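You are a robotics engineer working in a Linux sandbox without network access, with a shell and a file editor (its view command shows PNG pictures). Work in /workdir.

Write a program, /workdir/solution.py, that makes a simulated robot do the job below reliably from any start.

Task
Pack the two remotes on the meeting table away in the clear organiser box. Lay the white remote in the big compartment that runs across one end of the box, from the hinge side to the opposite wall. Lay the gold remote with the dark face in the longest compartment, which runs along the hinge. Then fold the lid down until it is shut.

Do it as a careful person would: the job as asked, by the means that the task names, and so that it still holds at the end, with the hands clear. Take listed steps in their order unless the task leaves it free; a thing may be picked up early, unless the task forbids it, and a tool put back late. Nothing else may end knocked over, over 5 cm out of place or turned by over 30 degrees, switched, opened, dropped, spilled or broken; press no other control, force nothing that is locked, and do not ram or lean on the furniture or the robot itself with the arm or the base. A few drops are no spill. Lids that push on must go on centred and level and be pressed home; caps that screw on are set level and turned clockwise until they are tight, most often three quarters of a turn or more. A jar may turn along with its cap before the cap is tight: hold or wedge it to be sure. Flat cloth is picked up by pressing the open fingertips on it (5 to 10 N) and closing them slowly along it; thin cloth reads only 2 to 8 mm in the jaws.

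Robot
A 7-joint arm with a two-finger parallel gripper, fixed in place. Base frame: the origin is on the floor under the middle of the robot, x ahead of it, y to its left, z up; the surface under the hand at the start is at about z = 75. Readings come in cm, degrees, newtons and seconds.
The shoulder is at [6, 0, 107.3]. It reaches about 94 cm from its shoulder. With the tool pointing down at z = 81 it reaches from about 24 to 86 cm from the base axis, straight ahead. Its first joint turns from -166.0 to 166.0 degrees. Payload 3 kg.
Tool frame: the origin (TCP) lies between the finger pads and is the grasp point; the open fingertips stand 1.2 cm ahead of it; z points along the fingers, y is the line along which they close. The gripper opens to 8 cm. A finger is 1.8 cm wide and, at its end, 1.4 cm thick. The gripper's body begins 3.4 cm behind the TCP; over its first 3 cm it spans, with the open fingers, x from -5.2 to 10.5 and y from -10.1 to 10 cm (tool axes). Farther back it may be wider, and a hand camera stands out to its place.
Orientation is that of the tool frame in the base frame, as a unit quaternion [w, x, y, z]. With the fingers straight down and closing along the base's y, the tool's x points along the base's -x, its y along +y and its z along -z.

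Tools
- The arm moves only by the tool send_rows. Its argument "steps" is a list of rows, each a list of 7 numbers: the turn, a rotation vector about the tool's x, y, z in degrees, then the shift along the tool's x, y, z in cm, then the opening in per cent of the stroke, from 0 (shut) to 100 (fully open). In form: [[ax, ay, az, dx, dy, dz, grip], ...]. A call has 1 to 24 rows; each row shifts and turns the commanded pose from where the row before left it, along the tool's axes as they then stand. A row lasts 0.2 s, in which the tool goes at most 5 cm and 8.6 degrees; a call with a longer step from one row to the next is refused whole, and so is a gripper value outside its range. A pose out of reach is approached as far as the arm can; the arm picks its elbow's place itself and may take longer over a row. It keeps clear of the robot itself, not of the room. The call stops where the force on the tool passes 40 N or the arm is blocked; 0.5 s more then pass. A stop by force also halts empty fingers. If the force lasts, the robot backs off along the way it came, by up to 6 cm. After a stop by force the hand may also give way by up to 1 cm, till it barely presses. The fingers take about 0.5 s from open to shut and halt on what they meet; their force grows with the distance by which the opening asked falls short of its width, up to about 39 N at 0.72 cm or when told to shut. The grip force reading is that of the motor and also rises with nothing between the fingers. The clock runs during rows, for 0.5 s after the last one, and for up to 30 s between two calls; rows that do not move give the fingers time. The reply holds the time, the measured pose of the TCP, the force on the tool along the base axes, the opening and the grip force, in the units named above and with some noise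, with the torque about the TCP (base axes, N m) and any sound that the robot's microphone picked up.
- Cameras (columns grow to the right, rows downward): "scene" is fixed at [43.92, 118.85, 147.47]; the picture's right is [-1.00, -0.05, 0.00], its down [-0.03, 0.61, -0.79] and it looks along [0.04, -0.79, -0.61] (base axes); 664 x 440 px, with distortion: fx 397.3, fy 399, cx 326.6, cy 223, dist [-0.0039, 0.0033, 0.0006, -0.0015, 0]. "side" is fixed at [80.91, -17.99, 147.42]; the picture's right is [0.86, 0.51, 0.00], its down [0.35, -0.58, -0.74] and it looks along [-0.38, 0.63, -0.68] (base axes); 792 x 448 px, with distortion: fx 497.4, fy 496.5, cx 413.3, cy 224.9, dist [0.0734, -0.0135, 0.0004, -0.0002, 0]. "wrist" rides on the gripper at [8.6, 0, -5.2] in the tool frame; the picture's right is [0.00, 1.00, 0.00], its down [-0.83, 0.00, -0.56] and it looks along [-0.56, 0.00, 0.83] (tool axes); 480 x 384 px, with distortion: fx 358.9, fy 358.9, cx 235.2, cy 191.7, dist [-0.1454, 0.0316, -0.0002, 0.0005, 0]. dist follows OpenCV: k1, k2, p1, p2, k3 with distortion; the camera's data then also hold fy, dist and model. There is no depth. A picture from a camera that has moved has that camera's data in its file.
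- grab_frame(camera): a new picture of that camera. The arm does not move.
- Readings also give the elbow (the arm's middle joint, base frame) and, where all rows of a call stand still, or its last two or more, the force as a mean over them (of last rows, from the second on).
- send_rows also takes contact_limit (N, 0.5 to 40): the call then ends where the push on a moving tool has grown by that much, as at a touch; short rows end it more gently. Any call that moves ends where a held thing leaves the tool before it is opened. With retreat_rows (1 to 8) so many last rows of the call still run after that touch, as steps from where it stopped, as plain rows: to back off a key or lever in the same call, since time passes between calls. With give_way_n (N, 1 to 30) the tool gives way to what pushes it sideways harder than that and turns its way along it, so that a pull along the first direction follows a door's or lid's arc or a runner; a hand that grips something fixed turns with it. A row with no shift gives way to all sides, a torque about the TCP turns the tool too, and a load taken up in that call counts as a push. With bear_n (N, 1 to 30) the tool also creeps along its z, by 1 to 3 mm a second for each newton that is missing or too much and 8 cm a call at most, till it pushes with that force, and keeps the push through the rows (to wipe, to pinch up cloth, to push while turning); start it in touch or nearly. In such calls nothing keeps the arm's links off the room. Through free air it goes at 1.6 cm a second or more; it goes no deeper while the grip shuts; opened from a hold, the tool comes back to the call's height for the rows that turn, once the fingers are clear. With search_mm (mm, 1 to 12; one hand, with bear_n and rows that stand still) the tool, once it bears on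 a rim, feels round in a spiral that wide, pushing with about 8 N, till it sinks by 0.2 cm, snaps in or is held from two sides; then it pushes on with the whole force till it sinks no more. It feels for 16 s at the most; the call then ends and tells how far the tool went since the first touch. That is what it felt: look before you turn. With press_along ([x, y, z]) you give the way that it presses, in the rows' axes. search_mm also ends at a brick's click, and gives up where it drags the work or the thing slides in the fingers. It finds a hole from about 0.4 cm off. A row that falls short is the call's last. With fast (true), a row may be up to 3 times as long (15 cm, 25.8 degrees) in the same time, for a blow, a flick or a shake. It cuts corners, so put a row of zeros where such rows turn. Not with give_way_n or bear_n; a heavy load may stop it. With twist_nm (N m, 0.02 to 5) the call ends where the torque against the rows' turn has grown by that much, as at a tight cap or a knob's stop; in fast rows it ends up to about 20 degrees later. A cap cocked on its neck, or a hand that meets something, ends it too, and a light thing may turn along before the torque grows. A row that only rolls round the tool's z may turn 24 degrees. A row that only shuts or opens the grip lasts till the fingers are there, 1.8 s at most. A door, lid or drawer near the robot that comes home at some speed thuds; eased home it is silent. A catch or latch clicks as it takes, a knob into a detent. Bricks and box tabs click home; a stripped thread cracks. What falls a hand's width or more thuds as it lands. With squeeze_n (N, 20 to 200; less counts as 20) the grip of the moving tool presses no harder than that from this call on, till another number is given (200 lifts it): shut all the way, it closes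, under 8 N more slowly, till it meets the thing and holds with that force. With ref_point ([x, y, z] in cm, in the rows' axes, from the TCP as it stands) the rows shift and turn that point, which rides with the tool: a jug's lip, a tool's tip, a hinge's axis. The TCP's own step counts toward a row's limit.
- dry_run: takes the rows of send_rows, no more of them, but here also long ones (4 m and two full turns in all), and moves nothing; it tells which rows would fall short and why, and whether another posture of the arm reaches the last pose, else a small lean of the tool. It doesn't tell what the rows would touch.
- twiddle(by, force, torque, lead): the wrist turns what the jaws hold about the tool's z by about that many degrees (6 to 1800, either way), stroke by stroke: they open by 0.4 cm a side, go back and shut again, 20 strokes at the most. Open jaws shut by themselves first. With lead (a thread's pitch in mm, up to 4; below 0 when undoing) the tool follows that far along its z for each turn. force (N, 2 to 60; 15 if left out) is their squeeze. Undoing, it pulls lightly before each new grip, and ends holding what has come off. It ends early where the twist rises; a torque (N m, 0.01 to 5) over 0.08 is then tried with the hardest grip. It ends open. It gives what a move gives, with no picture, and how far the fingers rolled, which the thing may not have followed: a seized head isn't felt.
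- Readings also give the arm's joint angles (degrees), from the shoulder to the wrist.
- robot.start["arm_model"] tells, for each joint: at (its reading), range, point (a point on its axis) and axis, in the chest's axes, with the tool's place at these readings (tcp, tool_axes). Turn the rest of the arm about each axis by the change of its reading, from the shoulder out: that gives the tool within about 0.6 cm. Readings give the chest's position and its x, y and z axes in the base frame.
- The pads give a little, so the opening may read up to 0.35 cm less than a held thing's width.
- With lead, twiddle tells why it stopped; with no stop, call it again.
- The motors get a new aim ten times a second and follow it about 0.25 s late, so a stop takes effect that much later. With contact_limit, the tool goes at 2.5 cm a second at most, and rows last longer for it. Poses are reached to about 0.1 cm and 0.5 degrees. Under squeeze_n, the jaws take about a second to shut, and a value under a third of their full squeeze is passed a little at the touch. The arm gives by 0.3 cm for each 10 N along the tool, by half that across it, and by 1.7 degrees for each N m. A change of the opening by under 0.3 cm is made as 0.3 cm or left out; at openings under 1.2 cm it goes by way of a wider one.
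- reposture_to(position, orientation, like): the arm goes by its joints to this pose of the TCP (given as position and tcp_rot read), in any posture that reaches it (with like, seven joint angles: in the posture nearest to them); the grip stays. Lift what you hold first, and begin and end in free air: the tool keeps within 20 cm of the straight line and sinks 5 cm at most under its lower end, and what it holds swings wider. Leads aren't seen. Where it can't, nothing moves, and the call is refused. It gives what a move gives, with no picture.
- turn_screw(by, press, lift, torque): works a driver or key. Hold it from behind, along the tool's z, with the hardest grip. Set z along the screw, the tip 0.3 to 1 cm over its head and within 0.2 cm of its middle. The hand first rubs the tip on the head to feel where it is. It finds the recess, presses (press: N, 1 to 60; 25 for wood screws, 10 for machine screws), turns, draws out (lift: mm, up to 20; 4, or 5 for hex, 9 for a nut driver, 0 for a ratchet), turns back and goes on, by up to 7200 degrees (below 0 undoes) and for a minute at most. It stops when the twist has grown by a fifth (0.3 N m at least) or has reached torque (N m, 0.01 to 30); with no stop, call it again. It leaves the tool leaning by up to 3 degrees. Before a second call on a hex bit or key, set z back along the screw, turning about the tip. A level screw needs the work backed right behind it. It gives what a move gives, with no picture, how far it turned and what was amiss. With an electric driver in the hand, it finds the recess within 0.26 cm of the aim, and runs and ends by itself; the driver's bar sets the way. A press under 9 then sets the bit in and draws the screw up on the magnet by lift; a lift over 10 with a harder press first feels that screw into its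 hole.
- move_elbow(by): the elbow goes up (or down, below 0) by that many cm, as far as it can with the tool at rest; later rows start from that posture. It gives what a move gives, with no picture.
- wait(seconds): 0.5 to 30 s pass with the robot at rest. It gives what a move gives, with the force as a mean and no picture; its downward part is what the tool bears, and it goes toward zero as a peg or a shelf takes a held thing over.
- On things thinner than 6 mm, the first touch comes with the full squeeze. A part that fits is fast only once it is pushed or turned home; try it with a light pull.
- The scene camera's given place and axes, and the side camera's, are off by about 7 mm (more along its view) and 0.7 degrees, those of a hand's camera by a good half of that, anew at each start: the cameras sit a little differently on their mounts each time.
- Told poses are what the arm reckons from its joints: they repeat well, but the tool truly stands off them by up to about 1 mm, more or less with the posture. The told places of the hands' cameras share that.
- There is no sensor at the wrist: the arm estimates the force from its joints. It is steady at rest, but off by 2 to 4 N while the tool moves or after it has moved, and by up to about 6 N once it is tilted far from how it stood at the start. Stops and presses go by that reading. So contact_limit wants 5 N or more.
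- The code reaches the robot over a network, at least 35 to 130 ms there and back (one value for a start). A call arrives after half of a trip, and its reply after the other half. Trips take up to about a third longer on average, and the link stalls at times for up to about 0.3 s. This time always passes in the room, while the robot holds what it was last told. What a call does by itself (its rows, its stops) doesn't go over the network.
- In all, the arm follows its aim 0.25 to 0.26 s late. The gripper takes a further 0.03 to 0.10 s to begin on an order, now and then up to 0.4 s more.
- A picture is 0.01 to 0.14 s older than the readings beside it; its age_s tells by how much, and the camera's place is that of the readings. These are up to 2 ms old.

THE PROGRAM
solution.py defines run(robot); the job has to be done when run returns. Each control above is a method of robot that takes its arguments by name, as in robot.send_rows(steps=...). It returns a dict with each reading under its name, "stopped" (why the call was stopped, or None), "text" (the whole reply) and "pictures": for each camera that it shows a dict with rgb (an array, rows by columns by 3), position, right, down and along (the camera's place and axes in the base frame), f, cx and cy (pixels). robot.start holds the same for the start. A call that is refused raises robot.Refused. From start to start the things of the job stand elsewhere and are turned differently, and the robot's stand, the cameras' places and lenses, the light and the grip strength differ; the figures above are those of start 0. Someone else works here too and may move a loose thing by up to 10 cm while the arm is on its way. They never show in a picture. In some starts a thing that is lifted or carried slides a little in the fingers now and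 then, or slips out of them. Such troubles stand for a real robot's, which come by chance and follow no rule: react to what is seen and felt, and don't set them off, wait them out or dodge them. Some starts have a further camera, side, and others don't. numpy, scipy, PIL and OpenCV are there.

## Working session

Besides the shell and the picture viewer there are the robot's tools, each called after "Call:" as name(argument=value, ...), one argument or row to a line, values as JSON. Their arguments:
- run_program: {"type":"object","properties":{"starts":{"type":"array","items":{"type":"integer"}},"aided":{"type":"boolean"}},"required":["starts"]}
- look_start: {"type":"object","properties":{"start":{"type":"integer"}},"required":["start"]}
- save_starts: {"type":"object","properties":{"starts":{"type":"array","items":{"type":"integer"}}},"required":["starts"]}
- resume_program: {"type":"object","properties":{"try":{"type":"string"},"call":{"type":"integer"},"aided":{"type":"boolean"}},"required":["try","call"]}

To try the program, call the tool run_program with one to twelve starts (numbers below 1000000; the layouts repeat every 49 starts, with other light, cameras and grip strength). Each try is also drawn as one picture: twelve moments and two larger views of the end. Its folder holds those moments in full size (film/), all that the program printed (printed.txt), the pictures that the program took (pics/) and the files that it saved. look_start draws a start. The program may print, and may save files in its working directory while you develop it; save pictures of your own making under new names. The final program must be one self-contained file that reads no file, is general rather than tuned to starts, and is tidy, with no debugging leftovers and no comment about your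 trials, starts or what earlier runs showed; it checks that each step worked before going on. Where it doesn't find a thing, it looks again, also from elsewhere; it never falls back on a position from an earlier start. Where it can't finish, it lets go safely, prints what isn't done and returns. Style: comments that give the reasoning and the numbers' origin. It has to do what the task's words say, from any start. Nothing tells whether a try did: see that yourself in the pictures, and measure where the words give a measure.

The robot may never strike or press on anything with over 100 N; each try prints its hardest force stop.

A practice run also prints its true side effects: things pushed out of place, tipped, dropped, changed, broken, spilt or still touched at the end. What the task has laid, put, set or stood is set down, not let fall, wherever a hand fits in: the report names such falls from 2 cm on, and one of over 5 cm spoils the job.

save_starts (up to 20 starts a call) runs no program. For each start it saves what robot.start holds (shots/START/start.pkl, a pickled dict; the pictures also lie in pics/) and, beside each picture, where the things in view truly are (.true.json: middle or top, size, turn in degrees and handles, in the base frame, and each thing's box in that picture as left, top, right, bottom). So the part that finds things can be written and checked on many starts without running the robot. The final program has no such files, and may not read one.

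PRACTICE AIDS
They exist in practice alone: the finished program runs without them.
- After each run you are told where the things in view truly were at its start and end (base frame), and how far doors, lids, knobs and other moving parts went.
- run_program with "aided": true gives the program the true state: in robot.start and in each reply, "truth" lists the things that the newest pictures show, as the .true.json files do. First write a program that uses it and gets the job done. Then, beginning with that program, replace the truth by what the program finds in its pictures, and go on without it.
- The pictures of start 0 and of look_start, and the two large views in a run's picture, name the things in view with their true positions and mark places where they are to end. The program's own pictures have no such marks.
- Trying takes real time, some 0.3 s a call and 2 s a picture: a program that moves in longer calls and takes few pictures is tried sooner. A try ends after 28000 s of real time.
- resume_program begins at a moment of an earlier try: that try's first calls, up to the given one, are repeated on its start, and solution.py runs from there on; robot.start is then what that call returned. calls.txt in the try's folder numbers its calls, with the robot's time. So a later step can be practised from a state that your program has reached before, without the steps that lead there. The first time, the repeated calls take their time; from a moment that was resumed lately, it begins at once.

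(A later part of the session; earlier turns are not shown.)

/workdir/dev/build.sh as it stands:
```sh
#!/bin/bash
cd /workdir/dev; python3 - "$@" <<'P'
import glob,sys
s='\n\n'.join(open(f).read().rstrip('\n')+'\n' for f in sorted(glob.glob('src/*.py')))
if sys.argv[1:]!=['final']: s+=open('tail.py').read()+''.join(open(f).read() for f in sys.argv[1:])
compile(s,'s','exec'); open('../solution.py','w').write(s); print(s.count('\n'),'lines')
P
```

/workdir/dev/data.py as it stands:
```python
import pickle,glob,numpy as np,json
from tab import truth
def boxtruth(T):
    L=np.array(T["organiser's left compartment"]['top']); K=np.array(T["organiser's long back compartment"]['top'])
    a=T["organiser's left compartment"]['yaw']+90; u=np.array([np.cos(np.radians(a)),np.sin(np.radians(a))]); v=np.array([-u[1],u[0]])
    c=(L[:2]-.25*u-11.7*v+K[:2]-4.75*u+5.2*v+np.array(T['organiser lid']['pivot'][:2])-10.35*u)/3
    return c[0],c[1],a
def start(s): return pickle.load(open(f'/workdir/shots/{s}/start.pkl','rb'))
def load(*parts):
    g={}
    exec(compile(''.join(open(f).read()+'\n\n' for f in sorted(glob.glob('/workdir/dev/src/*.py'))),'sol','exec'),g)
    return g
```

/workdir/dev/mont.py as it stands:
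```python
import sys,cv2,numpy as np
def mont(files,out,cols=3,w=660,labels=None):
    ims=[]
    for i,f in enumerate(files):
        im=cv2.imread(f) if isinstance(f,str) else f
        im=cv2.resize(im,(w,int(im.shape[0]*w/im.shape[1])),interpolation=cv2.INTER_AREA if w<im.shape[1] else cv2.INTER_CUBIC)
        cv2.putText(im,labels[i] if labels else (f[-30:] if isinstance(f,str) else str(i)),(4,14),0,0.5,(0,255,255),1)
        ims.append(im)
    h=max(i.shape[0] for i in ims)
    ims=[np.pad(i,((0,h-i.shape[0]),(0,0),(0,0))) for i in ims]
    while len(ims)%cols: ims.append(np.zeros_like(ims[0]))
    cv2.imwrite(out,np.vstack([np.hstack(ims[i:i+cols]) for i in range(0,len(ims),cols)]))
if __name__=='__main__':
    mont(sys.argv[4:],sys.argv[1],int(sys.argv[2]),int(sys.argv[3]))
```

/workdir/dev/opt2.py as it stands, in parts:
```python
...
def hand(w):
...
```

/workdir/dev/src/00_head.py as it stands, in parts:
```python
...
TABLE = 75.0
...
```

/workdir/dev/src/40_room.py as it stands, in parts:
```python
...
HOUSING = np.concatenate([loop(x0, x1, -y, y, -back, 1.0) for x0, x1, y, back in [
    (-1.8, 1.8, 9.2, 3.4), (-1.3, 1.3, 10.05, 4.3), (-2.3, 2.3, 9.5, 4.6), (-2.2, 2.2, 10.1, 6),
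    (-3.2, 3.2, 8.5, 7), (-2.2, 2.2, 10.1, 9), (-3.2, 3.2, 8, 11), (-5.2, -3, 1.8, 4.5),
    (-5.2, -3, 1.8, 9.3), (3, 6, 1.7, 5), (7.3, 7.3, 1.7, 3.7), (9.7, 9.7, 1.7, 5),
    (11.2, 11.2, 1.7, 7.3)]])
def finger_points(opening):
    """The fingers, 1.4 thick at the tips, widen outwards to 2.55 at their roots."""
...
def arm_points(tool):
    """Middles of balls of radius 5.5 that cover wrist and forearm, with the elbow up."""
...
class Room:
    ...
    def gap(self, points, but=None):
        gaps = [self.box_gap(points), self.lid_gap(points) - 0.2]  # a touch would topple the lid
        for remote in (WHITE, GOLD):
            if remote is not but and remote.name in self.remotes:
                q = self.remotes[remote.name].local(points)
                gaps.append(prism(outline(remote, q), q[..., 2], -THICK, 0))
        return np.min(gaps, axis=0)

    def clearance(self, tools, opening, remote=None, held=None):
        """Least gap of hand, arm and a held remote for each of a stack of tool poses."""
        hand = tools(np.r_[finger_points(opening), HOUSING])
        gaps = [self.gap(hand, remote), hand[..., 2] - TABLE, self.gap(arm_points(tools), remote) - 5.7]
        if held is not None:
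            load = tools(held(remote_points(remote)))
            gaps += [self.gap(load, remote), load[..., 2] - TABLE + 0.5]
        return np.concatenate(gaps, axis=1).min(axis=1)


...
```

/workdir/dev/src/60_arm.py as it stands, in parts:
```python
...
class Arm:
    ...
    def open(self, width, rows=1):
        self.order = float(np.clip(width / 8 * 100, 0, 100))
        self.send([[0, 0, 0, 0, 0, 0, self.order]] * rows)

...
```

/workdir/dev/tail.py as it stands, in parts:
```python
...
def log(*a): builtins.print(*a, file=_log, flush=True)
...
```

View /workdir/dev/m1.png

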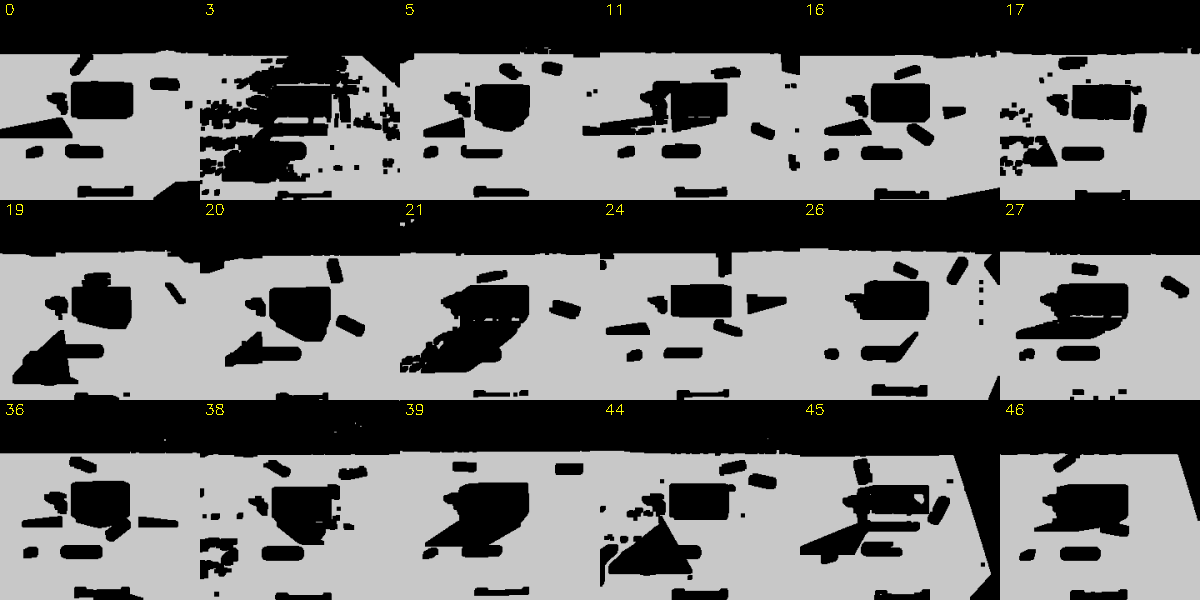

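```bash
cd /workdir/dev && python3 - <<'P'
s=open('src/40_room.py').read()
s=s.replace('''hand = tools(np.r_[finger_points(opening), HOUSING])
        gaps = [self.gap(hand, remote), hand[..., 2] - TABLE, self.gap(arm_points(tools), remote) - 5.7]''','''hand = tools(np.r_[HOUSING, finger_points(opening)])
        gaps = [self.gap(hand, remote), hand[:, :len(HOUSING), 2] - TABLE,
                self.gap(arm_points(tools), remote) - 5.7]''')
open('src/40_room.py','w').write(s)
P
export OMP_NUM_THREADS=1 OPENBLAS_NUM_THREADS=1; time python3 t13.py
```

```text
 0 | white blind | white lid 86 1s at [-6.5 -1.1  1.4] z [  0.    9.9 -56.1] shift [-2. -8.  0.] to [-10.6  29.1]
 3 | white lid 86 1s at [ 6.2 -0.7  1.3] z [ -9.9   0.  -56.1] shift [-2.  4.  0.] to [ 2.2 29.6]
 5
11
16 | white lid 86 1s | white lid 0 1s at [-6.6 -1.3  1.6] z [  9.9   9.7 -55.3] shift [  0. -18.   0.] to [19.4 -6. ] stage [-12.  24.] 60 0s
17 | white lid 86 1s at [ 5.8 -0.2  1.4] z [-19.5   0.  -53.6] shift [-10.   4.   0.] to [ 0.8 26.8]
19 | gold lid 86 2s at [5.6 0.  1.2] z [  0.   0. -57.] shift [-6.  0.  0.] to [-20.   -2.4]
20 | white lid 86 1s at [-7.2 -0.6  1.7] z [-28.5  -8.6 -48.6] shift [-12.   4.   0.] to [ 0.5 33.7]
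21 | gold lid 86 2s at [ 5.6 -0.   1.2] z [  0.   0. -57.] shift [-4.  0.  0.] to [-19.5  -3.3]
24 | white lid 86 1s | white lid 0 1s at [-6.9 -1.1  1.6] z [  9.9   9.7 -55.3] shift [  4. -24.   0.] to [21.8 -8.2] stage [-6. 27.] 90 0s
26
27
36 | white lid 86 1s | white lid 0 1s at [6.3 0.1 1.5] z [ 28.5  -0.  -49.4] shift [  0. -20.   0.] to [18.4 -9.3] stage [-9. 24.] 180 0s
38
39
44
45 | white lid 86 1s at [-6.5  0.6  1.3] z [ -9.9   0.  -56.1] shift [-6.  0.  0.] to [-1.4 24.3]
46 | white lid 86 1s | white lid 0 1s at [ 6.2 -0.   1.2] z [  0.   0. -57.] shift [  8. -22.   0.] to [ 24.4 -11.5] stage [-6. 24.] 180 0s
real	0m17.028s
user	0m28.575s
sys	0m2.679s
```

```bash
cd /workdir/dev && ./build.sh
```

```text
1339 lines
```

Call:
run_program(
  starts=[46,20,35],
  aided=true,
)

```text
start 46: the program ran to its end; ended at 1121 s after 483 calls; force stops 0; side effects: organiser was pushed out of place; gold remote was let fall 3 cm into its place; picture: runs/017_start46/film.png
truly, at the start (base frame, cm): white office remote middle [74.8, 41.5, 75.9], turned 169.0 degrees; organiser's left compartment top [58.7, 42.7, 75.2], turned -90.0 degrees; gold remote middle [35.7, 13.1, 75.9], turned 35.0 degrees; organiser's long back compartment top [63.2, 25.8, 75.2], turned -90.0 degrees; organiser lid middle [69.1, 31.0, 90.4], turned to 86.0 degrees (shut 0.0, open 191.0)
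truly, at the end (base frame, cm): white office remote middle [77.9, 35.2, 76.1], turned -105.0 degrees; organiser's left compartment top [78.0, 35.5, 75.2], turned -104.0 degrees; gold remote middle [78.7, 21.5, 76.1], turned -18.0 degrees; organiser's long back compartment top [78.3, 18.0, 75.2], turned -104.0 degrees; organiser lid middle [94.4, 19.4, 77.2], turned to 191.9 degrees (shut 0.0, open 191.0); organiser box middle [74.9, 24.2, 77.7], turned -104.0 degrees; timer key middle [76.9, 19.8, 77.1], slid to -0.0 (shut 0.0, open 0.1); eco key middle [77.2, 20.7, 77.1], slid to -0.0 (shut 0.0, open 0.1); swing key middle [77.5, 21.6, 77.1], slid to -0.0 (shut 0.0, open 0.1); minus key middle [76.8, 18.6, 77.1], slid to -0.0 (shut 0.0, open 0.1); mode key middle [77.8, 22.7, 77.1], slid to -0.0 (shut 0.0, open 0.1); lock key middle [73.7, 35.0, 77.1], slid to -0.0 (shut 0.0, open 0.1); clean key middle [78.0, 19.4, 77.1], slid to -0.0 (shut 0.0, open 0.1); quiet key middle [78.3, 20.3, 77.1], slid to -0.0 (shut 0.0, open 0.1); sleep key middle [78.6, 21.2, 77.1], slid to -0.0 (shut 0.0, open 0.1); pen cap middle [63.1, 8.6, 75.8], turned -101.0 degrees
truly, parts that move: organiser lid turns from 0 (shut) to 191 (open) degrees: 86 at the start, -0 to 191.9 on the way, 191.9 at the end; organiser latch turns from 0 (shut) to 80 (open) degrees: 26 at the start, 23.8 to 26 on the way, 24 at the end; power key slides from 0 (shut) to 1 (open) mm: -0 at the start, -0 to -0 on the way, -0 at the end; fan key slides from 0 (shut) to 1 (open) mm: -0 at the start, -0 to -0 on the way, -0 at the end; plus key slides from 0 (shut) to 1 (open) mm: -0 at the start, -0 to -0 on the way, -0 at the end; minus key slides from 0 (shut) to 1 (open) mm: -0 at the start, -0 to -0 on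 the way, -0 at the end; mode key slides from 0 (shut) to 1 (open) mm: -0 at the start, -0 to -0 on the way, -0 at the end; lock key slides from 0 (shut) to 1 (open) mm: -0 at the start, -0 to -0 on the way, -0 at the end
Trying again: there is no clear way for the hand
Not done: too many steps went wrong

start 20: the program ran to its end; ended at 965 s after 426 calls; force stops 0; side effects: none; picture: runs/017_start20/film.png
truly, at the start (base frame, cm): white office remote middle [70.9, 60.7, 75.9], turned -28.0 degrees; organiser's left compartment top [58.7, 42.7, 75.2], turned -90.0 degrees; gold remote middle [39.8, 51.6, 75.9], turned -76.0 degrees; organiser's long back compartment top [63.2, 25.8, 75.2], turned -90.0 degrees; organiser lid middle [69.1, 31.0, 90.4], turned to 86.0 degrees (shut 0.0, open 191.0)
truly, at the end (base frame, cm): white office remote middle [59.2, 42.6, 76.1], turned -91.0 degrees; organiser's left compartment top [60.3, 42.8, 75.2], turned -91.0 degrees; gold remote middle [64.2, 27.7, 76.1], turned 173.0 degrees; organiser's long back compartment top [64.5, 25.9, 75.2], turned -91.0 degrees; organiser lid middle [79.8, 30.9, 77.2], turned to 191.7 degrees (shut 0.0, open 191.0); lock key middle [55.3, 41.4, 77.1], slid to -0.0 (shut 0.0, open 0.1); light key middle [56.3, 41.4, 77.1], slid to -0.0 (shut 0.0, open 0.1); clean key middle [55.3, 42.7, 77.1], slid to -0.0 (shut 0.0, open 0.1); quiet key middle [56.4, 42.7, 77.1], slid to -0.0 (shut 0.0, open 0.1); turbo key middle [57.4, 41.4, 77.1], slid to -0.0 (shut 0.0, open 0.1); timer key middle [55.3, 43.9, 77.1], slid to -0.0 (shut 0.0, open 0.1); sleep key middle [57.4, 42.6, 77.1], slid to -0.0 (shut 0.0, open 0.1); eco key middle [56.4, 43.9, 77.1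], slid to -0.0 (shut 0.0, open 0.1); organiser box middle [59.8, 31.1, 77.7], turned -91.0 degrees; fan key middle [58.8, 41.7, 77.1], slid to -0.0 (shut 0.0, open 0.1); swing key middle [57.4, 43.9, 77.1], slid to -0.0 (shut 0.0, open 0.1)
truly, parts that move: organiser lid turns from 0 (shut) to 191 (open) degrees: 86 at the start, 86 to 191.7 on the way, 191.7 at the end; organiser latch turns from 0 (shut) to 80 (open) degrees: 26 at the start, 26 to 26 on the way, 26 at the end; power key slides from 0 (shut) to 1 (open) mm: -0 at the start, -0 to -0 on the way, -0 at the end; turbo key slides from 0 (shut) to 1 (open) mm: -0 at the start, -0 to -0 on the way, -0 at the end; light key slides from 0 (shut) to 1 (open) mm: -0 at the start, -0 to -0 on the way, -0 at the end; lock key slides from 0 (shut) to 1 (open) mm: -0 at the start, -0 to -0 on the way, -0 at the end; plus key slides from 0 (shut) to 1 (open) mm: -0 at the start, -0 to -0 on the way, -0 at the end; fan key slides from 0 (shut) to 1 (open) mm: -0 at the start, -0 to -0 on the way, -0 at the end
Trying again: there is no clear way for the hand
Not done: too many steps went wrong

start 35: the program ran to its end; ended at 735 s after 451 calls; force stops 0; side effects: organiser tipped; organiser was pushed out of place; port cover right was pushed out of place; picture: runs/017_start35/film.png
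truly, at the start (base frame, cm): white office remote middle [52.6, 78.2, 75.9], turned 149.0 degrees; organiser's left compartment top [58.7, 47.7, 75.2], turned -90.0 degrees; gold remote middle [37.4, 23.5, 75.9], turned -180.0 degrees; organiser's long back compartment top [63.2, 30.8, 75.2], turned -90.0 degrees; organiser lid middle [69.1, 36.0, 90.4], turned to 86.0 degrees (shut 0.0, open 191.0); organiser latch middle [67.0, 36.0, 101.0], turned to 26.0 degrees (shut 0.0, open 80.0); mode key middle [38.6, 22.7, 76.9], slid to -0.0 (shut 0.0, open 0.1); swing key middle [38.5, 23.9, 76.9], slid to -0.0 (shut 0.0, open 0.1); fan key middle [37.4, 22.7, 76.9], slid to -0.0 (shut 0.0, open 0.1); sleep key middle [37.4, 23.8, 76.9], slid to -0.0 (shut 0.0, open 0.1); eco key middle [38.5, 24.8, 76.9], slid to -0.0 (shut 0.0, open 0.1); power key middle [36.3, 22.7, 76.9], slid to -0.0 (shut 0.0, open 0.1); quiet key middle [37.4, 24.8, 76.9], slid to -0.0 (shut 0.0, open 0.1); turbo key middle [36.2, 23.8, 76.9], slid to -0.0 (shut 0.0, open 0.1); timer key middle [38.5, 25.8, 76.9], slid to -0.0 (shut 0.0, open 0.1); light key middle [36.2, 24.8, 76.9], slid to -0.0 (shut 0.0, open 0.1)
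truly, at the end (base frame, cm): white office remote middle [102.3, 43.9, 76.0], turned 0.0 degrees; organiser's left compartment top [75.8, 47.2, 82.2], turned -87.0 degrees; gold remote middle [72.6, 34.1, 76.1], turned -176.0 degrees; organiser's long back compartment top [72.2, 30.1, 81.8], turned -87.0 degrees; organiser lid middle [76.8, 35.5, 75.2], turned to 5.0 degrees (shut 0.0, open 191.0)
truly, parts that move: organiser lid turns from 0 (shut) to 191 (open) degrees: 86 at the start, 5 to 118.2 on the way, 5 at the end; organiser latch turns from 0 (shut) to 80 (open) degrees: 26 at the start, 26 to 67.8 on the way, 67.8 at the end; mode key slides from 0 (shut) to 1 (open) mm: -0 at the start, -0 to -0 on the way, -0 at the end; swing key slides from 0 (shut) to 1 (open) mm: -0 at the start, -0 to -0 on the way, -0 at the end; fan key slides from 0 (shut) to 1 (open) mm: -0 at the start, -0 to -0 on the way, -0 at the end; sleep key slides from 0 (shut) to 1 (open) mm: -0 at the start, -0 to -0 on the way, -0 at the end; eco key slides from 0 (shut) to 1 (open) mm: -0 at the start, -0 to -0 on the way, -0 at the end; power key slides from 0 (shut) to 1 (open) mm: -0 at the start, -0 to -0 on the way, -0 at the end
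Trying again: there is no clear way for the hand
Trying again: row 10 steps farther than a row can; nothing moved
Trying again: row 10 steps farther than a row can; nothing moved
Trying again: row 10 steps farther than a row can; nothing moved
Trying again: row 10 steps farther than a row can; nothing moved
Trying again: row 10 steps farther than a row can; nothing moved
Trying again: row 10 steps farther than a row can; nothing moved
Trying again: row 10 steps farther than a row can; nothing moved
Trying again: row 10 steps farther than a row can; nothing moved
Trying again: row 10 steps farther than a row can; nothing moved
Trying again: row 10 steps farther than a row can; nothing moved
Trying again: row 10 steps farther than a row can; nothing moved
Trying again: row 10 steps farther than a row can; nothing moved
Trying again: row 10 steps farther than a row can; nothing moved
Trying again: row 10 steps farther than a row can; nothing moved
Trying again: row 10 steps farther than a row can; nothing moved
Trying again: row 10 steps farther than a row can; nothing moved
Trying again: row 10 steps farther than a row can; nothing moved
Trying again: row 10 steps farther than a row can; nothing moved
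Trying again: row 10 steps farther than a row can; nothing moved
Trying again: row 10 steps farther than a row can; nothing moved
Trying again: row 10 steps farther than a row can; nothing moved
Not done: too many steps went wrong
```

```bash
cd /workdir/runs && f(){ grep -v ' pic ' $1/log.txt | sed -e 's/<run//' -e 's/<advance//' | cut -c1-170; }; f 017_start46 | sed -n '8,135p'
```

```text
#11 t23.8  go<inspect n12 p[47.22, 25.05, 107.02] F[1.1, 0.6, -0.2] w8.01 q[42, -11, -10, 131, -2, 60, 2]   
#12 t24.5  open<inspect n1 p[47.22, 25.05, 107.04] F[0.7, 0.1, -0.3] w8.01 q[42, -11, -10, 131, -2, 60, 2]   
   met 0.9635416666666666 [58.46 31.16  0.  ] -0.0903775927325951
== refit_box box [58.46 31.16] -0.09 fix [ 0.25  0.06 -0.22 -0.22  0.18  0.01] 0.0s True
   label 0.16889429 [-0.54 -0.    4.12]
   in place white 0.75924194 [16.22 10.45 77.  ]
   in place gold 0.4096771 [ -1.56 -15.2   77.  ]
#16 t40.4  go<examine<find n7 p[67.87, 37.34, 107.06] F[0.0, 0.1, 0.5] w8.01 q[39, 34, -11, 71, 7, 76, -3]   
   examine white 0.8768468 [16.5 10.7 76.8]
#18 t45.1  go<inspect<swing_lid n7 p[47.28, 24.93, 106.95] F[0.6, 0.1, 0.3] w8.01 q[42, -11, -10, 131, -2, 60, 1]   
#19 t45.9  open<inspect<swing_lid n1 p[47.32, 24.95, 106.96] F[0.5, 0.2, 0.4] w8.01 q[42, -11, -10, 131, -2, 60, 1]   
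   met 0.9583333333333334 [58.47 31.18  0.  ] -0.07328648551982271
== refit_box box [58.47 31.18] -0.07 fix [ 0.25  0.06 -0.22 -0.22  0.18  0.01] 0.0s True
   label 0.16501462 [-0.72  0.    4.3 ]
   in place white 0.7639053 [16.22 10.45 77.  ]
   in place gold 0.40793538 [  2.62 -15.22  77.  ]
#22 t49.6  open<swing_lid n1 p[47.32, 24.95, 106.96] F[0.5, 0.2, 0.4] w4.4 q[42, -11, -10, 131, -2, 60, 1]   
#23 t52.2  swing_lid n10 p[66.97, 34.7, 106.75] F[-0.1, 0.1, 0.2] w4.4 q[40, 23, -11, 90, -1, 59, -60]   
#24 t57.1  swing_lid n22 p[60.89, 34.79, 98.71] F[0.8, -0.4, 0.5] w4.4 q[46, 16, -13, 116, -13, 33, -46]   
     lid 61.1 box [58.4 31. ] 0 | [16.4 10.5 75.9] -101 0 | [-22.7 -17.9  75.9] 125 0
#25 t62.1  swing_lid n22 p[51.3, 34.73, 87.89] F[-0.3, 0.6, -1.1] w4.4 q[74, 22, -38, 132, -68, 10, 16]   
     lid 17.9 box [58.6 31. ] 0 | [16.2 10.5 75.9] -101 0 | [-22.9 -17.9  75.9] 125 0
#26 t64.1  swing_lid n7 p[50.26, 34.89, 83.47] F[0.0, 0.4, -0.2] w4.4 q[83, 33, -47, 127, -93, 5, 49]   
     lid 3.7 box [59.  30.9] 0 | [15.8 10.6 75.9] -101 0 | [-23.3 -17.8  75.9] 125 0
#27 t69.0  swing_lid n22 p[47.9, 34.73, 81.35] F[1.8, 0.3, -0.4] w4.4 q[84, 34, -44, 128, -106, 9, 65]   
     lid -0.0 box [58.2 31.1] 1 | [16.8 10.1 75.9] -102 0 | [-22.8 -17.6  75.9] 124 0
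#28 t70.6  swing_lid n5 p[47.09, 34.79, 82.37] F[1.9, 1.0, -0.5] w4.4 q[87, 32, -46, 130, -100, 9, 59]   
#29 t72.2  back_off<swing_lid n5 p[46.57, 34.83, 88.84] F[1.3, 0.4, -1.1] w4.4 q[90, 18, -50, 136, -87, 15, 39]   
#30 t74.3  untwist<inspect n8 p[46.38, 34.84, 117.09] F[1.9, 0.2, -0.3] w4.4 q[96, -25, -42, 131, -63, 57, -5]   
#31 t76.7 reposture_to reposture<untwist<inspect n0 p[37.85, 27.39, 119.34] F[0.5, -0.5, -0.5] w4.4 q[40, -25, 1, 126, 0, 79, -45]   
#32 t79.2  go<inspect n10 p[47.28, 24.94, 107.02] F[-0.1, -0.2, 1.5] w4.4 q[29, -11, 2, 131, 0, 60, 0]   
#33 t80.2  open<inspect n1 p[47.24, 24.9, 107.0] F[0.7, -0.3, 0.3] w8.01 q[29, -11, 2, 132, 1, 59, 0]   
   met 0.8020833333333334 [58.2  31.21  0.  ] 0.9466834171819073
== refit_box box [58.2  31.21] 0.95 fix [ 0.25  0.06 -0.22 -0.22  0.18  0.01] 0.0s True
   label 0.8880632 [0.04 0.   0.03]
#37 t94.0  go<examine<find n7 p[67.84, 37.52, 106.99] F[0.5, -1.0, 0.8] w8.01 q[29, 34, 3, 70, -2, 76, 1]   
   examine white 0.93941677 [16.87 10.33 76.8 ]
   slide [6.2 0.  1.2] [ 0.  0. -1.] [  3.67 -20.06   0.  ]
#41 t98.0  open<approach<slide n1 p[67.84, 37.49, 106.95] F[1.1, -0.7, 0.7] w5.0 q[29, 34, 3, 71, -2, 76, 1]   
#42 t103.0  go<approach<slide n22 p[72.81, 36.06, 89.98] F[-0.7, 0.2, 0.4] w5.0 q[14, 52, 22, 68, -19, 63, -124]   
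#43 t104.3  go<approach<slide n4 p[73.72, 35.73, 87.05] F[0.6, 0.5, 0.8] w5.0 q[12, 56, 25, 65, -23, 63, -146]   
   close look 0.83538896 0.42425639537825555 0.3647902659948833
#45 t105.5  open<slide n1 p[73.7, 35.72, 87.0] F[0.9, 0.6, 0.8] w0.0 q[12, 56, 25, 65, -23, 63, -146]   
#46 t106.8  slide n4 p[73.5, 35.37, 79.49] F[1.0, 0.4, 0.1] w0.0 q[13, 62, 23, 66, -25, 56, -146]   
#47 t108.8  feel<slide n8 p[73.6, 35.41, 78.25] F[-1.0, 0.5, 2.2] w0.0 q[13, 64, 23, 64, -25, 56, -146] stopped in row 7: the force on the tool changed by as much as was 
     lid -0.0 box [58.2 31.1] 1 | [16.9 10.1 75.9] -102 0 | [-22.8 -17.6  75.9] 124 0
#48 t114.2  drag<slide n24 p[75.94, 23.66, 78.23] F[1.1, 1.9, 8.3] w0.0 q[2, 59, 23, 75, -25, 51, -154]   
     lid -0.0 box [58.2 31.1] 1 | [19.  -1.6 75.9] -102 0 | [-22.8 -17.6  75.9] 124 0
#49 t117.6  drag<slide n14 p[77.53, 15.31, 78.24] F[-3.0, 1.8, 7.3] w0.0 q[-5, 58, 23, 78, -25, 50, -160]   
     lid -0.0 box [58.2 31.1] 1 | [ 20.4 -10.   75.9] -102 0 | [-22.8 -17.6  75.9] 124 0
#50 t119.1  back_off<slide n5 p[77.46, 15.18, 84.23] F[0.3, 0.2, 1.2] w0.0 q[-6, 51, 24, 80, -24, 54, -160]   
#51 t124.1  go<inspect n22 p[54.45, 22.61, 101.67] F[0.0, 0.0, 0.1] w0.0 q[6, 1, 20, 125, 0, 54, -41]   
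#52 t126.1  go<inspect n7 p[46.97, 24.88, 107.0] F[0.2, -0.7, 0.1] w0.0 q[7, -12, 23, 132, 6, 60, -5]   
#53 t127.2  open<inspect n1 p[46.95, 24.9, 107.01] F[0.4, -0.4, 0.0] w8.01 q[7, -12, 23, 132, 6, 60, -5]   
   met 0.7760416666666666 [58.19 31.15  0.  ] 0.934871512314204
== refit_box box [58.19 31.15] 0.93 fix [ 0.25  0.06 -0.22 -0.22  0.18  0.01] 0.0s True
   label 0.88550025 [ 0.03 -0.    0.04]
#57 t140.1  go<examine<find n7 p[71.03, 19.23, 107.13] F[-0.5, 0.3, 2.2] w8.01 q[3, 24, 16, 86, -7, 70, 4]   
   examine white 0.9239423 [20.61 -9.83 76.8 ]
#61 t143.7  open<approach<take<stage n1 p[71.0, 19.19, 107.05] F[-0.6, -0.7, 1.3] w6.9 q[3, 24, 16, 87, -7, 70, 4]   
#62 t146.4  go<approach<take<stage n11 p[80.13, 27.71, 85.76] F[-0.3, 1.4, 0.1] w6.9 q[4, 61, 25, 61, -15, 57, -55]   
   close look 0.7797319211615499 0.19774151275720878 0.9257395570671465
#64 t148.0  take<stage n4 p[79.81, 27.9, 79.74] F[-0.1, 2.2, 1.0] w6.9 q[5, 66, 24, 61, -16, 52, -56]   
#65 t150.0  feel<take<stage n7 p[79.9, 27.72, 76.75] F[0.6, -0.1, 0.4] w6.9 q[6, 70, 23, 58, -16, 51, -57]   
#66 t151.4  open<take<stage n1 p[79.87, 27.75, 76.73] F[0.5, 0.1, 0.3] w4.9 q[6, 70, 23, 58, -16, 51, -57]   
     lid -0.0 box [58.2 31.1] 1 | [ 20.3 -10.   75.9] -101 0 | [-22.8 -17.6  75.9] 124 0
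   grip -1.0 1.4 6.9 [ 6.    0.   -1.13] 
#68 t153.1  take<stage n5 p[79.96, 27.72, 83.26] F[0.2, -0.6, -0.3] w4.9 q[4, 62, 24, 62, -15, 54, -56]   
     lid -0.0 box [58.2 31.1] 1 | [ 20.4 -10.1  82.4] -101 0 | [-22.8 -17.6  75.9] 124 0
#69 t158.4  go<set_down<stage n22 p[52.35, 61.14, 80.74] F[-0.3, -1.2, 1.2] w4.9 q[30, 68, 37, 60, -27, 62, -90]   
     lid -0.0 box [58.2 31.1] 1 | [ 0.3 26.9 79.9] -30 0 | [-22.8 -17.6  75.9] 124 0
#70 t160.7  feel<set_down<stage n9 p[52.39, 61.2, 76.78] F[0.4, -0.7, 3.9] w4.9 q[31, 72, 35, 58, -28, 60, -91]   
     lid -0.0 box [58.2 31.1] 1 | [ 0.3 26.9 75.9] -30 0 | [-22.8 -17.6  75.9] 124 0
#71 t162.1  open<let_go<set_down<stage n3 p[52.33, 61.18, 76.59] F[0.5, 0.5, 1.3] w6.1 q[31, 72, 35, 58, -28, 60, -91]   
#72 t163.7  back_off<let_go<set_down<stage n5 p[52.39, 61.09, 83.06] F[-1.5, 0.4, -0.2] w6.1 q[30, 65, 37, 62, -26, 63, -90]   
#73 t168.3  go<inspect n20 p[47.05, 25.0, 106.98] F[-0.6, -0.5, 1.6] w6.1 q[0, -13, 30, 131, 7, 60, -6]   
#74 t169.2  open<inspect n1 p[47.05, 25.01, 106.98] F[-0.1, -1.0, 1.5] w8.01 q[0, -13, 30, 131, 7, 60, -6]   
   met 0.765625 [58.19 31.16  0.  ] 0.9193611753700913
== refit_box box [58.19 31.16] 0.92 fix [ 0.25  0.06 -0.22 -0.22  0.18  0.01] 0.0s True
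   label 0.89433765 [ 0.03 -0.    0.03]
#78 t182.8  go<examine<find n7 p[52.45, 52.22, 106.96] F[-0.3, 0.0, 0.1] w8.01 q[22, 33, 36, 79, -19, 75, 10]   
   examine white 0.9073569 [ 0.31 27.2  76.8 ]
#80 t186.7  go<inspect<swing_lid n7 p[47.09, 24.78, 106.98] F[0.3, 0.1, 0.3] w8.01 q[-2, -14, 32, 132, 8, 60, -7]   
#81 t187.5  open<inspect<swing_lid n1 p[47.09, 24.86, 106.96] F[0.3, 0.4, 0.3] w8.01 q[-2, -14, 32, 132, 8, 60, -7]   
   met 0.7708333333333334 [58.18 31.14  0.  ] 0.928500803366094
== refit_box box [58.18 31.14] 0.93 fix [ 0.25  0.06 -0.22 -0.22  0.18  0.01] 0.0s True
   label 0.88863546 [ 0.03 -0.    0.04]
#84 t188.9  open<swing_lid n1 p[47.09, 24.87, 106.96] F[0.3, 0.3, 0.3] w4.4 q[-2, -14, 32, 132, 8, 60, -7]   
#85 t191.9  swing_lid n12 p[46.63, 34.56, 82.24] F[1.6, 0.1, -1.5] w4.4 q[7, 26, 36, 134, -111, 40, 47]   
#86 t196.9  swing_lid n22 p[49.9, 34.62, 82.96] F[0.7, 1.4, -0.6] w4.4 q[6, 28, 34, 130, -108, 37, 40]   
     lid -0.0 box [59.6 30.8] -2 | [-2.5 27.1 75.9] -27 0 | [-23.2 -18.6  75.9] 127 0
#87 t197.8  swing_lid n2 p[49.83, 34.59, 83.32] F[0.7, 0.4, -1.1] w4.4 q[6, 27, 34, 130, -108, 36, 41]   
#88 t202.8  swing_lid n22 p[56.59, 34.71, 96.19] F[1.3, 0.6, -1.8] w4.4 q[-8, 18, 45, 123, -52, 33, -17]   
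#89 t206.8  swing_lid n17 p[67.11, 34.78, 100.82] F[0.4, -0.2, 1.8] w4.4 q[-8, 34, 48, 95, -38, 55, -38]   
#91 t211.8  swing_lid n22 p[67.2, 34.86, 103.8] F[1.2, -0.2, -1.1] w4.4 q[-8, 34, 49, 90, -35, 62, -41]   
#92 t214.4  swing_lid n10 p[66.67, 34.94, 106.66] F[0.3, -0.9, -0.3] w4.4 q[-9, 31, 50, 90, -32, 64, -42]   
#93 t216.0  back_off<swing_lid n5 p[66.14, 34.9, 113.17] F[0.5, -0.9, 0.4] w4.4 q[-8, 28, 51, 84, -29, 71, -45]   
#94 t216.7  untwist<inspect n1 p[66.24, 34.96, 117.02] F[0.3, -1.1, 0.6] w4.4 q[-8, 29, 53, 78, -30, 77, -46]   
#95 t219.0 reposture_to reposture<untwist<inspect n0 p[42.29, 21.11, 119.33] F[0.0, -0.6, -0.2] w4.4 q[30, -25, 0, 127, 0, 79, -45]   
#96 t221.2  go<inspect n8 p[46.97, 24.82, 106.98] F[-0.2, 0.4, 1.6] w4.4 q[24, -12, 7, 132, 2, 60, -1]   
#97 t222.2  open<inspect n1 p[46.96, 24.84, 107.0] F[0.2, 1.3, 1.5] w8.01 q[24, -12, 7, 132, 2, 60, -1]   
   met 0.8072916666666666 [59.61 30.92  0.  ] -1.6633260233125193
== refit_box box [59.61 30.92] -1.66 fix [ 0.25  0.06 -0.22 -0.22  0.18  0.01] 0.0s True
   label 0.79939127 [-0.02 -0.    0.03]
#101 t235.7  go<examine<find n8 p[52.68, 52.39, 106.97] F[0.3, -0.7, 2.0] w8.01 q[36, 29, 16, 79, -8, 73, 4]   
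   examine white 0.9049508 [-2.31 27.39 76.8 ]
#103 t239.7  go<inspect<swing_lid n7 p[48.32, 24.82, 107.12] F[-0.3, -0.7, 0.8] w8.01 q[22, -10, 9, 130, 1, 60, -1]   
#104 t240.4  open<inspect<swing_lid n1 p[48.36, 24.86, 107.11] F[0.3, 0.2, 0.5] w8.01 q[22, -10, 9, 129, 1, 60, -1]   
   met 0.796875 [59.63 30.91  0.  ] -1.6865694117034962
== refit_box box [59.63 30.91] -1.69 fix [ 0.25  0.06 -0.22 -0.22  0.18  0.01] 0.0s True
   label 0.8610711 [0.02 0.   0.02]
#107 t242.0  open<swing_lid n1 p[48.36, 24.86, 107.1] F[0.4, 0.1, 0.4] w4.4 q[22, -10, 9, 129, 1, 60, -1]   
#108 t244.9  swing_lid n12 p[48.44, 34.95, 82.34] F[0.8, 0.4, 0.0] w4.4 q[33, 24, 8, 130, -105, 31, 49]   
#109 t249.9  swing_lid n22 p[51.27, 34.75, 83.16] F[1.1, 0.8, -0.6] w4.4 q[31, 25, 8, 127, -100, 28, 42]   
     lid -0.0 box [61.  30.4] -4 | [-4.9 27.3 75.9] -25 0 | [-24.  -19.1  75.9] 129 0
#110 t250.7  swing_lid n1 p[51.5, 34.77, 83.37] F[1.8, 0.0, -0.7] w4.4 q[31, 24, 8, 127, -100, 27, 42]   
#111 t255.6  swing_lid n22 p[58.18, 34.62, 96.17] F[1.3, 0.2, 1.5] w4.4 q[16, 16, 19, 122, -41, 29, -22]   
#112 t259.6  swing_lid n17 p[68.71, 34.21, 100.88] F[-0.8, 0.6, 1.8] w4.4 q[11, 29, 23, 92, -22, 53, -46]   
#114 t264.6  swing_lid n22 p[68.83, 34.27, 103.67] F[1.3, -1.4, 1.3] w4.4 q[10, 29, 24, 88, -20, 58, -48]   
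#115 t267.2  swing_lid n10 p[68.21, 34.2, 106.67] F[0.4, 0.0, 0.1] w4.4 q[10, 26, 25, 87, -19, 61, -49]   
#116 t268.8  back_off<swing_lid n5 p[67.73, 34.26, 113.23] F[1.6, 0.1, 0.4] w4.4 q[10, 24, 25, 81, -17, 69, -50]   
#117 t271.4  go<inspect n10 p[48.36, 24.75, 106.93] F[0.6, 0.3, 1.6] w4.4 q[6, -10, 23, 130, 5, 60, -4]   
#118 t272.3  open<inspect n1 p[48.36, 24.75, 106.93] F[-0.1, 0.1, 1.1] w8.01 q[6, -10, 23, 130, 5, 60, -4]   
   met 0.7760416666666666 [61.02 30.55  0.  ] -4.3362651022356
== refit_box box [61.02 30.55] -4.34 fix [ 0.25  0.06 -0.22 -0.22  0.18  0.01] 0.0s True
   label 0.72919476 [-0.07 -0.    0.05]
#122 t285.5  go<examine<find n7 p[52.74, 52.36, 107.07] F[0.5, -1.1, 1.9] w8.01 q[26, 32, 30, 78, -16, 75, 8]   
   examine white 0.9027455 [-5.08 27.52 76.8 ]
```

```bash
cd /workdir/runs && cat > ../dev/lg.sh <<'E'
#!/bin/bash
# compact log
grep -v -e ' pic ' -e '== refit' -e 'open<inspect' $1/log.txt | sed -E -e 's/<run//' -e 's/<advance//' -e 's/ F\[[^]]*\]//' -e 's/ +/ /g' -e 's/([0-9]\.[0-9]{2})[0-9]+/\1/g' | cut -c1-150
E
chmod +x ../dev/lg.sh; ../dev/lg.sh 017_start20 | awk '/slide \[/{p=1} p' | awk '{print} /lid 1[0-9][0-9]/{n++} n>0{m++} m>3{exit}' | grep -v -e 'in place' -e label -e ' met '
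```

```text
 slide [1.15 6.32 2.33] [-0.5 0.43 -0.75] [-11.94 8.09 0. ]
#20 t45.0 open<approach<slide n1 p[62.12, 52.52, 106.91] w5.0 q[48, 49, -10, 45, 8, 87, -2] 
#21 t47.9 go<approach<slide n10 p[65.79, 64.8, 88.13] w5.0 q[44, 65, 5, 58, 29, 21, -5] 
 close look 0.89 0.15 1.15
#23 t49.3 open<slide n1 p[65.81, 64.81, 88.15] w0.0 q[44, 65, 5, 58, 29, 21, -5] 
#24 t50.9 slide n4 p[66.03, 64.91, 80.66] w0.0 q[45, 76, 6, 48, 28, 19, -5] 
#25 t53.7 feel<slide n8 p[66.12, 65.02, 78.82] w0.0 q[45, 81, 5, 42, 27, 20, -3] stopped in row 8: the force on the tool changed by as much as was ask
 lid 86.0 box [58.4 31. ] 0 | [12.5 29.6 75.9] 63 0 | [-18.6 20.6 75.9] 14 0
#26 t59.1 drag<slide n24 p[56.63, 71.22, 78.68] w0.0 q[55, 76, 1, 53, 27, 12, 5] 
 lid 86.0 box [58.4 31. ] 0 | [ 3.2 35.8 75.9] 62 0 | [-18.6 20.6 75.9] 14 0
#27 t60.7 drag<slide n5 p[54.11, 72.83, 78.74] w0.0 q[58, 75, -1, 54, 26, 12, 8] 
 lid 86.0 box [58.4 31. ] 0 | [ 0.7 37.4 75.9] 62 0 | [-18.6 20.6 75.9] 14 0
#28 t62.3 back_off<slide n5 p[54.01, 72.85, 84.75] w0.0 q[58, 66, 0, 62, 27, 12, 8] 
 lid 86.0 box [58.4 31. ] 0 | [ 0.7 37.3 75.9] 62 0 | [-18.6 20.6 75.9] 14 0
#29 t65.7 go<inspect n14 p[47.4, 24.79, 106.99] w0.0 q[48, -12, -16, 131, -4, 60, 2] 
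#34 t83.9 go<examine<find n10 p[52.8, 60.86, 107.05] w8.0 q[55, 49, -6, 45, 4, 87, -1] 
 examine white 0.94 [ 0.94 37.48 76.8 ]
 laying height 1.26
#38 t87.5 open<approach<take<pack n1 p[52.75, 60.92, 107.01] w6.91 q[55, 49, -6, 45, 4, 86, -1] 
#39 t92.5 go<approach<take<pack n22 p[55.14, 62.24, 92.36] w6.91 q[43, 52, 14, 63, -11, 59, -127] 
#40 t95.9 go<approach<take<pack n10 p[56.18, 63.01, 85.76] w6.91 q[37, 60, 23, 62, -22, 51, -183] 
 close look 0.90 0.25 0.01
#42 t98.3 take<pack n4 p[56.09, 62.76, 79.72] w6.91 q[38, 66, 22, 61, -24, 46, -182] 
#43 t100.1 feel<take<pack n6 p[56.03, 62.67, 76.72] w6.91 q[38, 70, 21, 59, -24, 46, -182] 
#44 t101.6 open<take<pack n1 p[55.99, 62.69, 76.72] w4.89 q[38, 70, 21, 59, -24, 46, -182] 
 lid 86.0 box [58.4 31. ] 0 | [ 0.7 37.4 75.9] 62 0 | [-18.6 20.6 75.9] 14 0
 grip -1.0 1.4 6.9 [6.32 0. 1.01] 
#46 t103.5 take<pack n5 p[55.99, 62.63, 83.26] w4.89 q[37, 62, 23, 63, -24, 50, -182] 
 lid 86.0 box [58.4 31. ] 0 | [ 0.7 37.3 82.4] 62 0 | [-18.6 20.6 75.9] 14 0
 in hand 0.75 [ 0.02 0. -0.12] [-0. -0.19 0. ]
#48 t106.5 go<pack n11 p[51.65, 42.59, 85.68] w4.89 q[31, 30, 12, 112, -10, 38, -131] 
 lid 86.0 box [58.4 31. ] 0 | [-0.6 11.7 83.5] 0 13 | [-18.6 20.6 75.9] 14 0
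 in hand 0.65 [ 0.06 0. -0.4 ] [-0. 5.26 -0. ]
 laying height 1.40
#51 t108.4 go<pack n1 p[51.8, 42.55, 85.67] w4.89 q[33, 29, 10, 113, -14, 36, -127] 
 lid 86.0 box [58.4 31. ] 0 | [-0.3 11.5 83.9] 0 9 | [-18.6 20.6 75.9] 14 0
 in hand 0.62 [ 0.01 -0. 0.15] [-0. -3.52 -0. ]
 laying height 1.25
#54 t110.3 go<pack n1 p[51.15, 42.65, 85.73] w4.89 q[32, 29, 12, 113, -12, 37, -128] 
 lid 86.0 box [58.4 31. ] 0 | [-1. 11.7 83.7] 0 11 | [-18.6 20.6 75.9] 14 0
 in hand 0.58 [ 0. -0. 0.] [-0. 0. -0.]
#56 t113.9 feel<pack n14 p[51.84, 42.52, 79.32] w4.89 q[35, 37, 8, 111, -14, 30, -127] 
 lid 86.0 box [58.4 31. ] 0 | [-0.3 11.5 77.4] 0 10 | [-18.6 20.6 75.9] 14 0
#57 t115.1 open<let_go<pack n3 p[51.77, 42.52, 79.2] w5.4 q[34, 37, 9, 111, -13, 31, -128] 
 lid 86.1 box [58.4 31. ] 0 | [-0.4 11.5 76.1] 0 0 | [-18.6 20.6 75.9] 14 0
#58 t116.7 back_off<let_go<pack n5 p[51.8, 42.5, 85.67] w5.4 q[32, 30, 11, 112, -12, 38, -129] 
#59 t121.7 go<inspect n22 p[47.76, 26.97, 104.58] w5.4 q[32, -7, 1, 131, 0, 56, -16] 
#60 t122.9 go<inspect n3 p[47.18, 24.9, 106.95] w5.4 q[30, -11, 1, 131, 0, 60, 0] 
#65 t134.5 go<examine<find n6 p[35.21, 44.7, 106.96] w8.0 q[42, -2, 15, 121, 1, 61, -1] 
 examine gold 0.62 [-18.37 20.99 76.8 ]
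#67 t139.3 go<examine<find n14 p[44.96, 45.26, 107.02] w8.0 q[36, 9, 14, 108, -2, 64, -81] 
 examine free gold 0.78 [-18.45 20.95 76.86] [-0.1 -0.05 0.99]
 laying height 3.97
#71 t155.4 open<approach<take<pack n1 p[44.95, 45.26, 107.02] w6.7 q[36, 9, 14, 108, -2, 64, -81] 
#72 t158.2 go<approach<take<pack n11 p[34.42, 50.39, 85.52] w6.7 q[43, 25, 17, 121, -13, 36, -126] 
 close look 0.88 0.21 0.01
#74 t159.6 take<pack n3 p[34.27, 50.3, 79.67] w6.7 q[45, 32, 15, 120, -16, 30, -123] 
#75 t161.6 feel<take<pack n7 p[34.19, 50.22, 76.54] w6.7 q[47, 36, 13, 119, -17, 26, -123] 
#76 t163.1 open<take<pack n1 p[34.16, 50.23, 76.54] w4.64 q[47, 36, 12, 119, -17, 26, -123] 
 grip -1.0 1.4 6.7 [ 5.66 -0. -0.26] 
#78 t164.8 take<pack n5 p[34.19, 50.2, 83.03] w4.64 q[44, 28, 16, 121, -14, 33, -125] 
 lid 86.1 box [58.4 31. ] 0 | [-0.4 11.5 76.1] 0 0 | [-18.6 20.6 82.4] 14 0
 in hand 0.77 [-0.05 -0. 0.09] [-0. -2.13 -0. ]
#80 t169.8 go<pack n20 p[61.42, 33.69, 89.67] w4.64 q[16, 28, 17, 129, 6, -14, -62] 
 lid 86.1 box [58.4 31. ] 0 | [-0.4 11.5 76.1] 0 0 | [ 3.6 -2. 86.3] -104 42
 in hand 0.76 [ 0.08 0. -0.27] [-0. 3.12 -0. ]
 laying height 3.98
#83 t171.8 go<pack n1 p[61.29, 32.18, 89.55] w4.64 q[20, 26, 12, 130, 9, -13, -62] 
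 lid 86.1 box [58.4 31. ] 0 | [-0.4 11.5 76.1] 0 0 | [ 3.3 -3.6 86.4] -105 41
 in hand 0.75 [0.01 0. 0.03] [-0. -0.23 0. ]
#85 t175.2 feel<pack n13 p[61.85, 32.11, 83.14] w4.64 q[22, 36, 9, 126, 8, -18, -63] 
 lid 86.1 box [58.4 31. ] 0 | [-0.4 11.5 76.1] 0 0 | [ 3.9 -3.8 80.1] -104 40
#86 t176.6 open<let_go<pack n3 p[61.84, 32.13, 83.02] w5.25 q[21, 36, 10, 126, 8, -18, -63] 
 lid 86.1 box [58.4 31. ] 0 | [-0.4 11.5 76.1] 0 0 | [ 4.7 -3.4 76.1] -96 0
#87 t178.2 back_off<let_go<pack n5 p[61.35, 32.1, 89.51] w5.25 q[22, 26, 10, 130, 8, -12, -62] 
>> Trying again: there is no clear way for the hand
#88 t180.6 back_off<recover n5 p[60.81, 32.06, 95.96] w5.25 q[23, 16, 8, 132, 8, -4, -60] 
 lid 191.7 box [58.4 31. ] 0 | [-0.4 11.5 76.1] 0 0 | [ 4.7 -3.4 76.1] -96 0
#89 t183.4 go<inspect n11 p[47.11, 24.8, 107.02] w5.25 q[36, -12, -5, 132, -1, 59, 1] 
```

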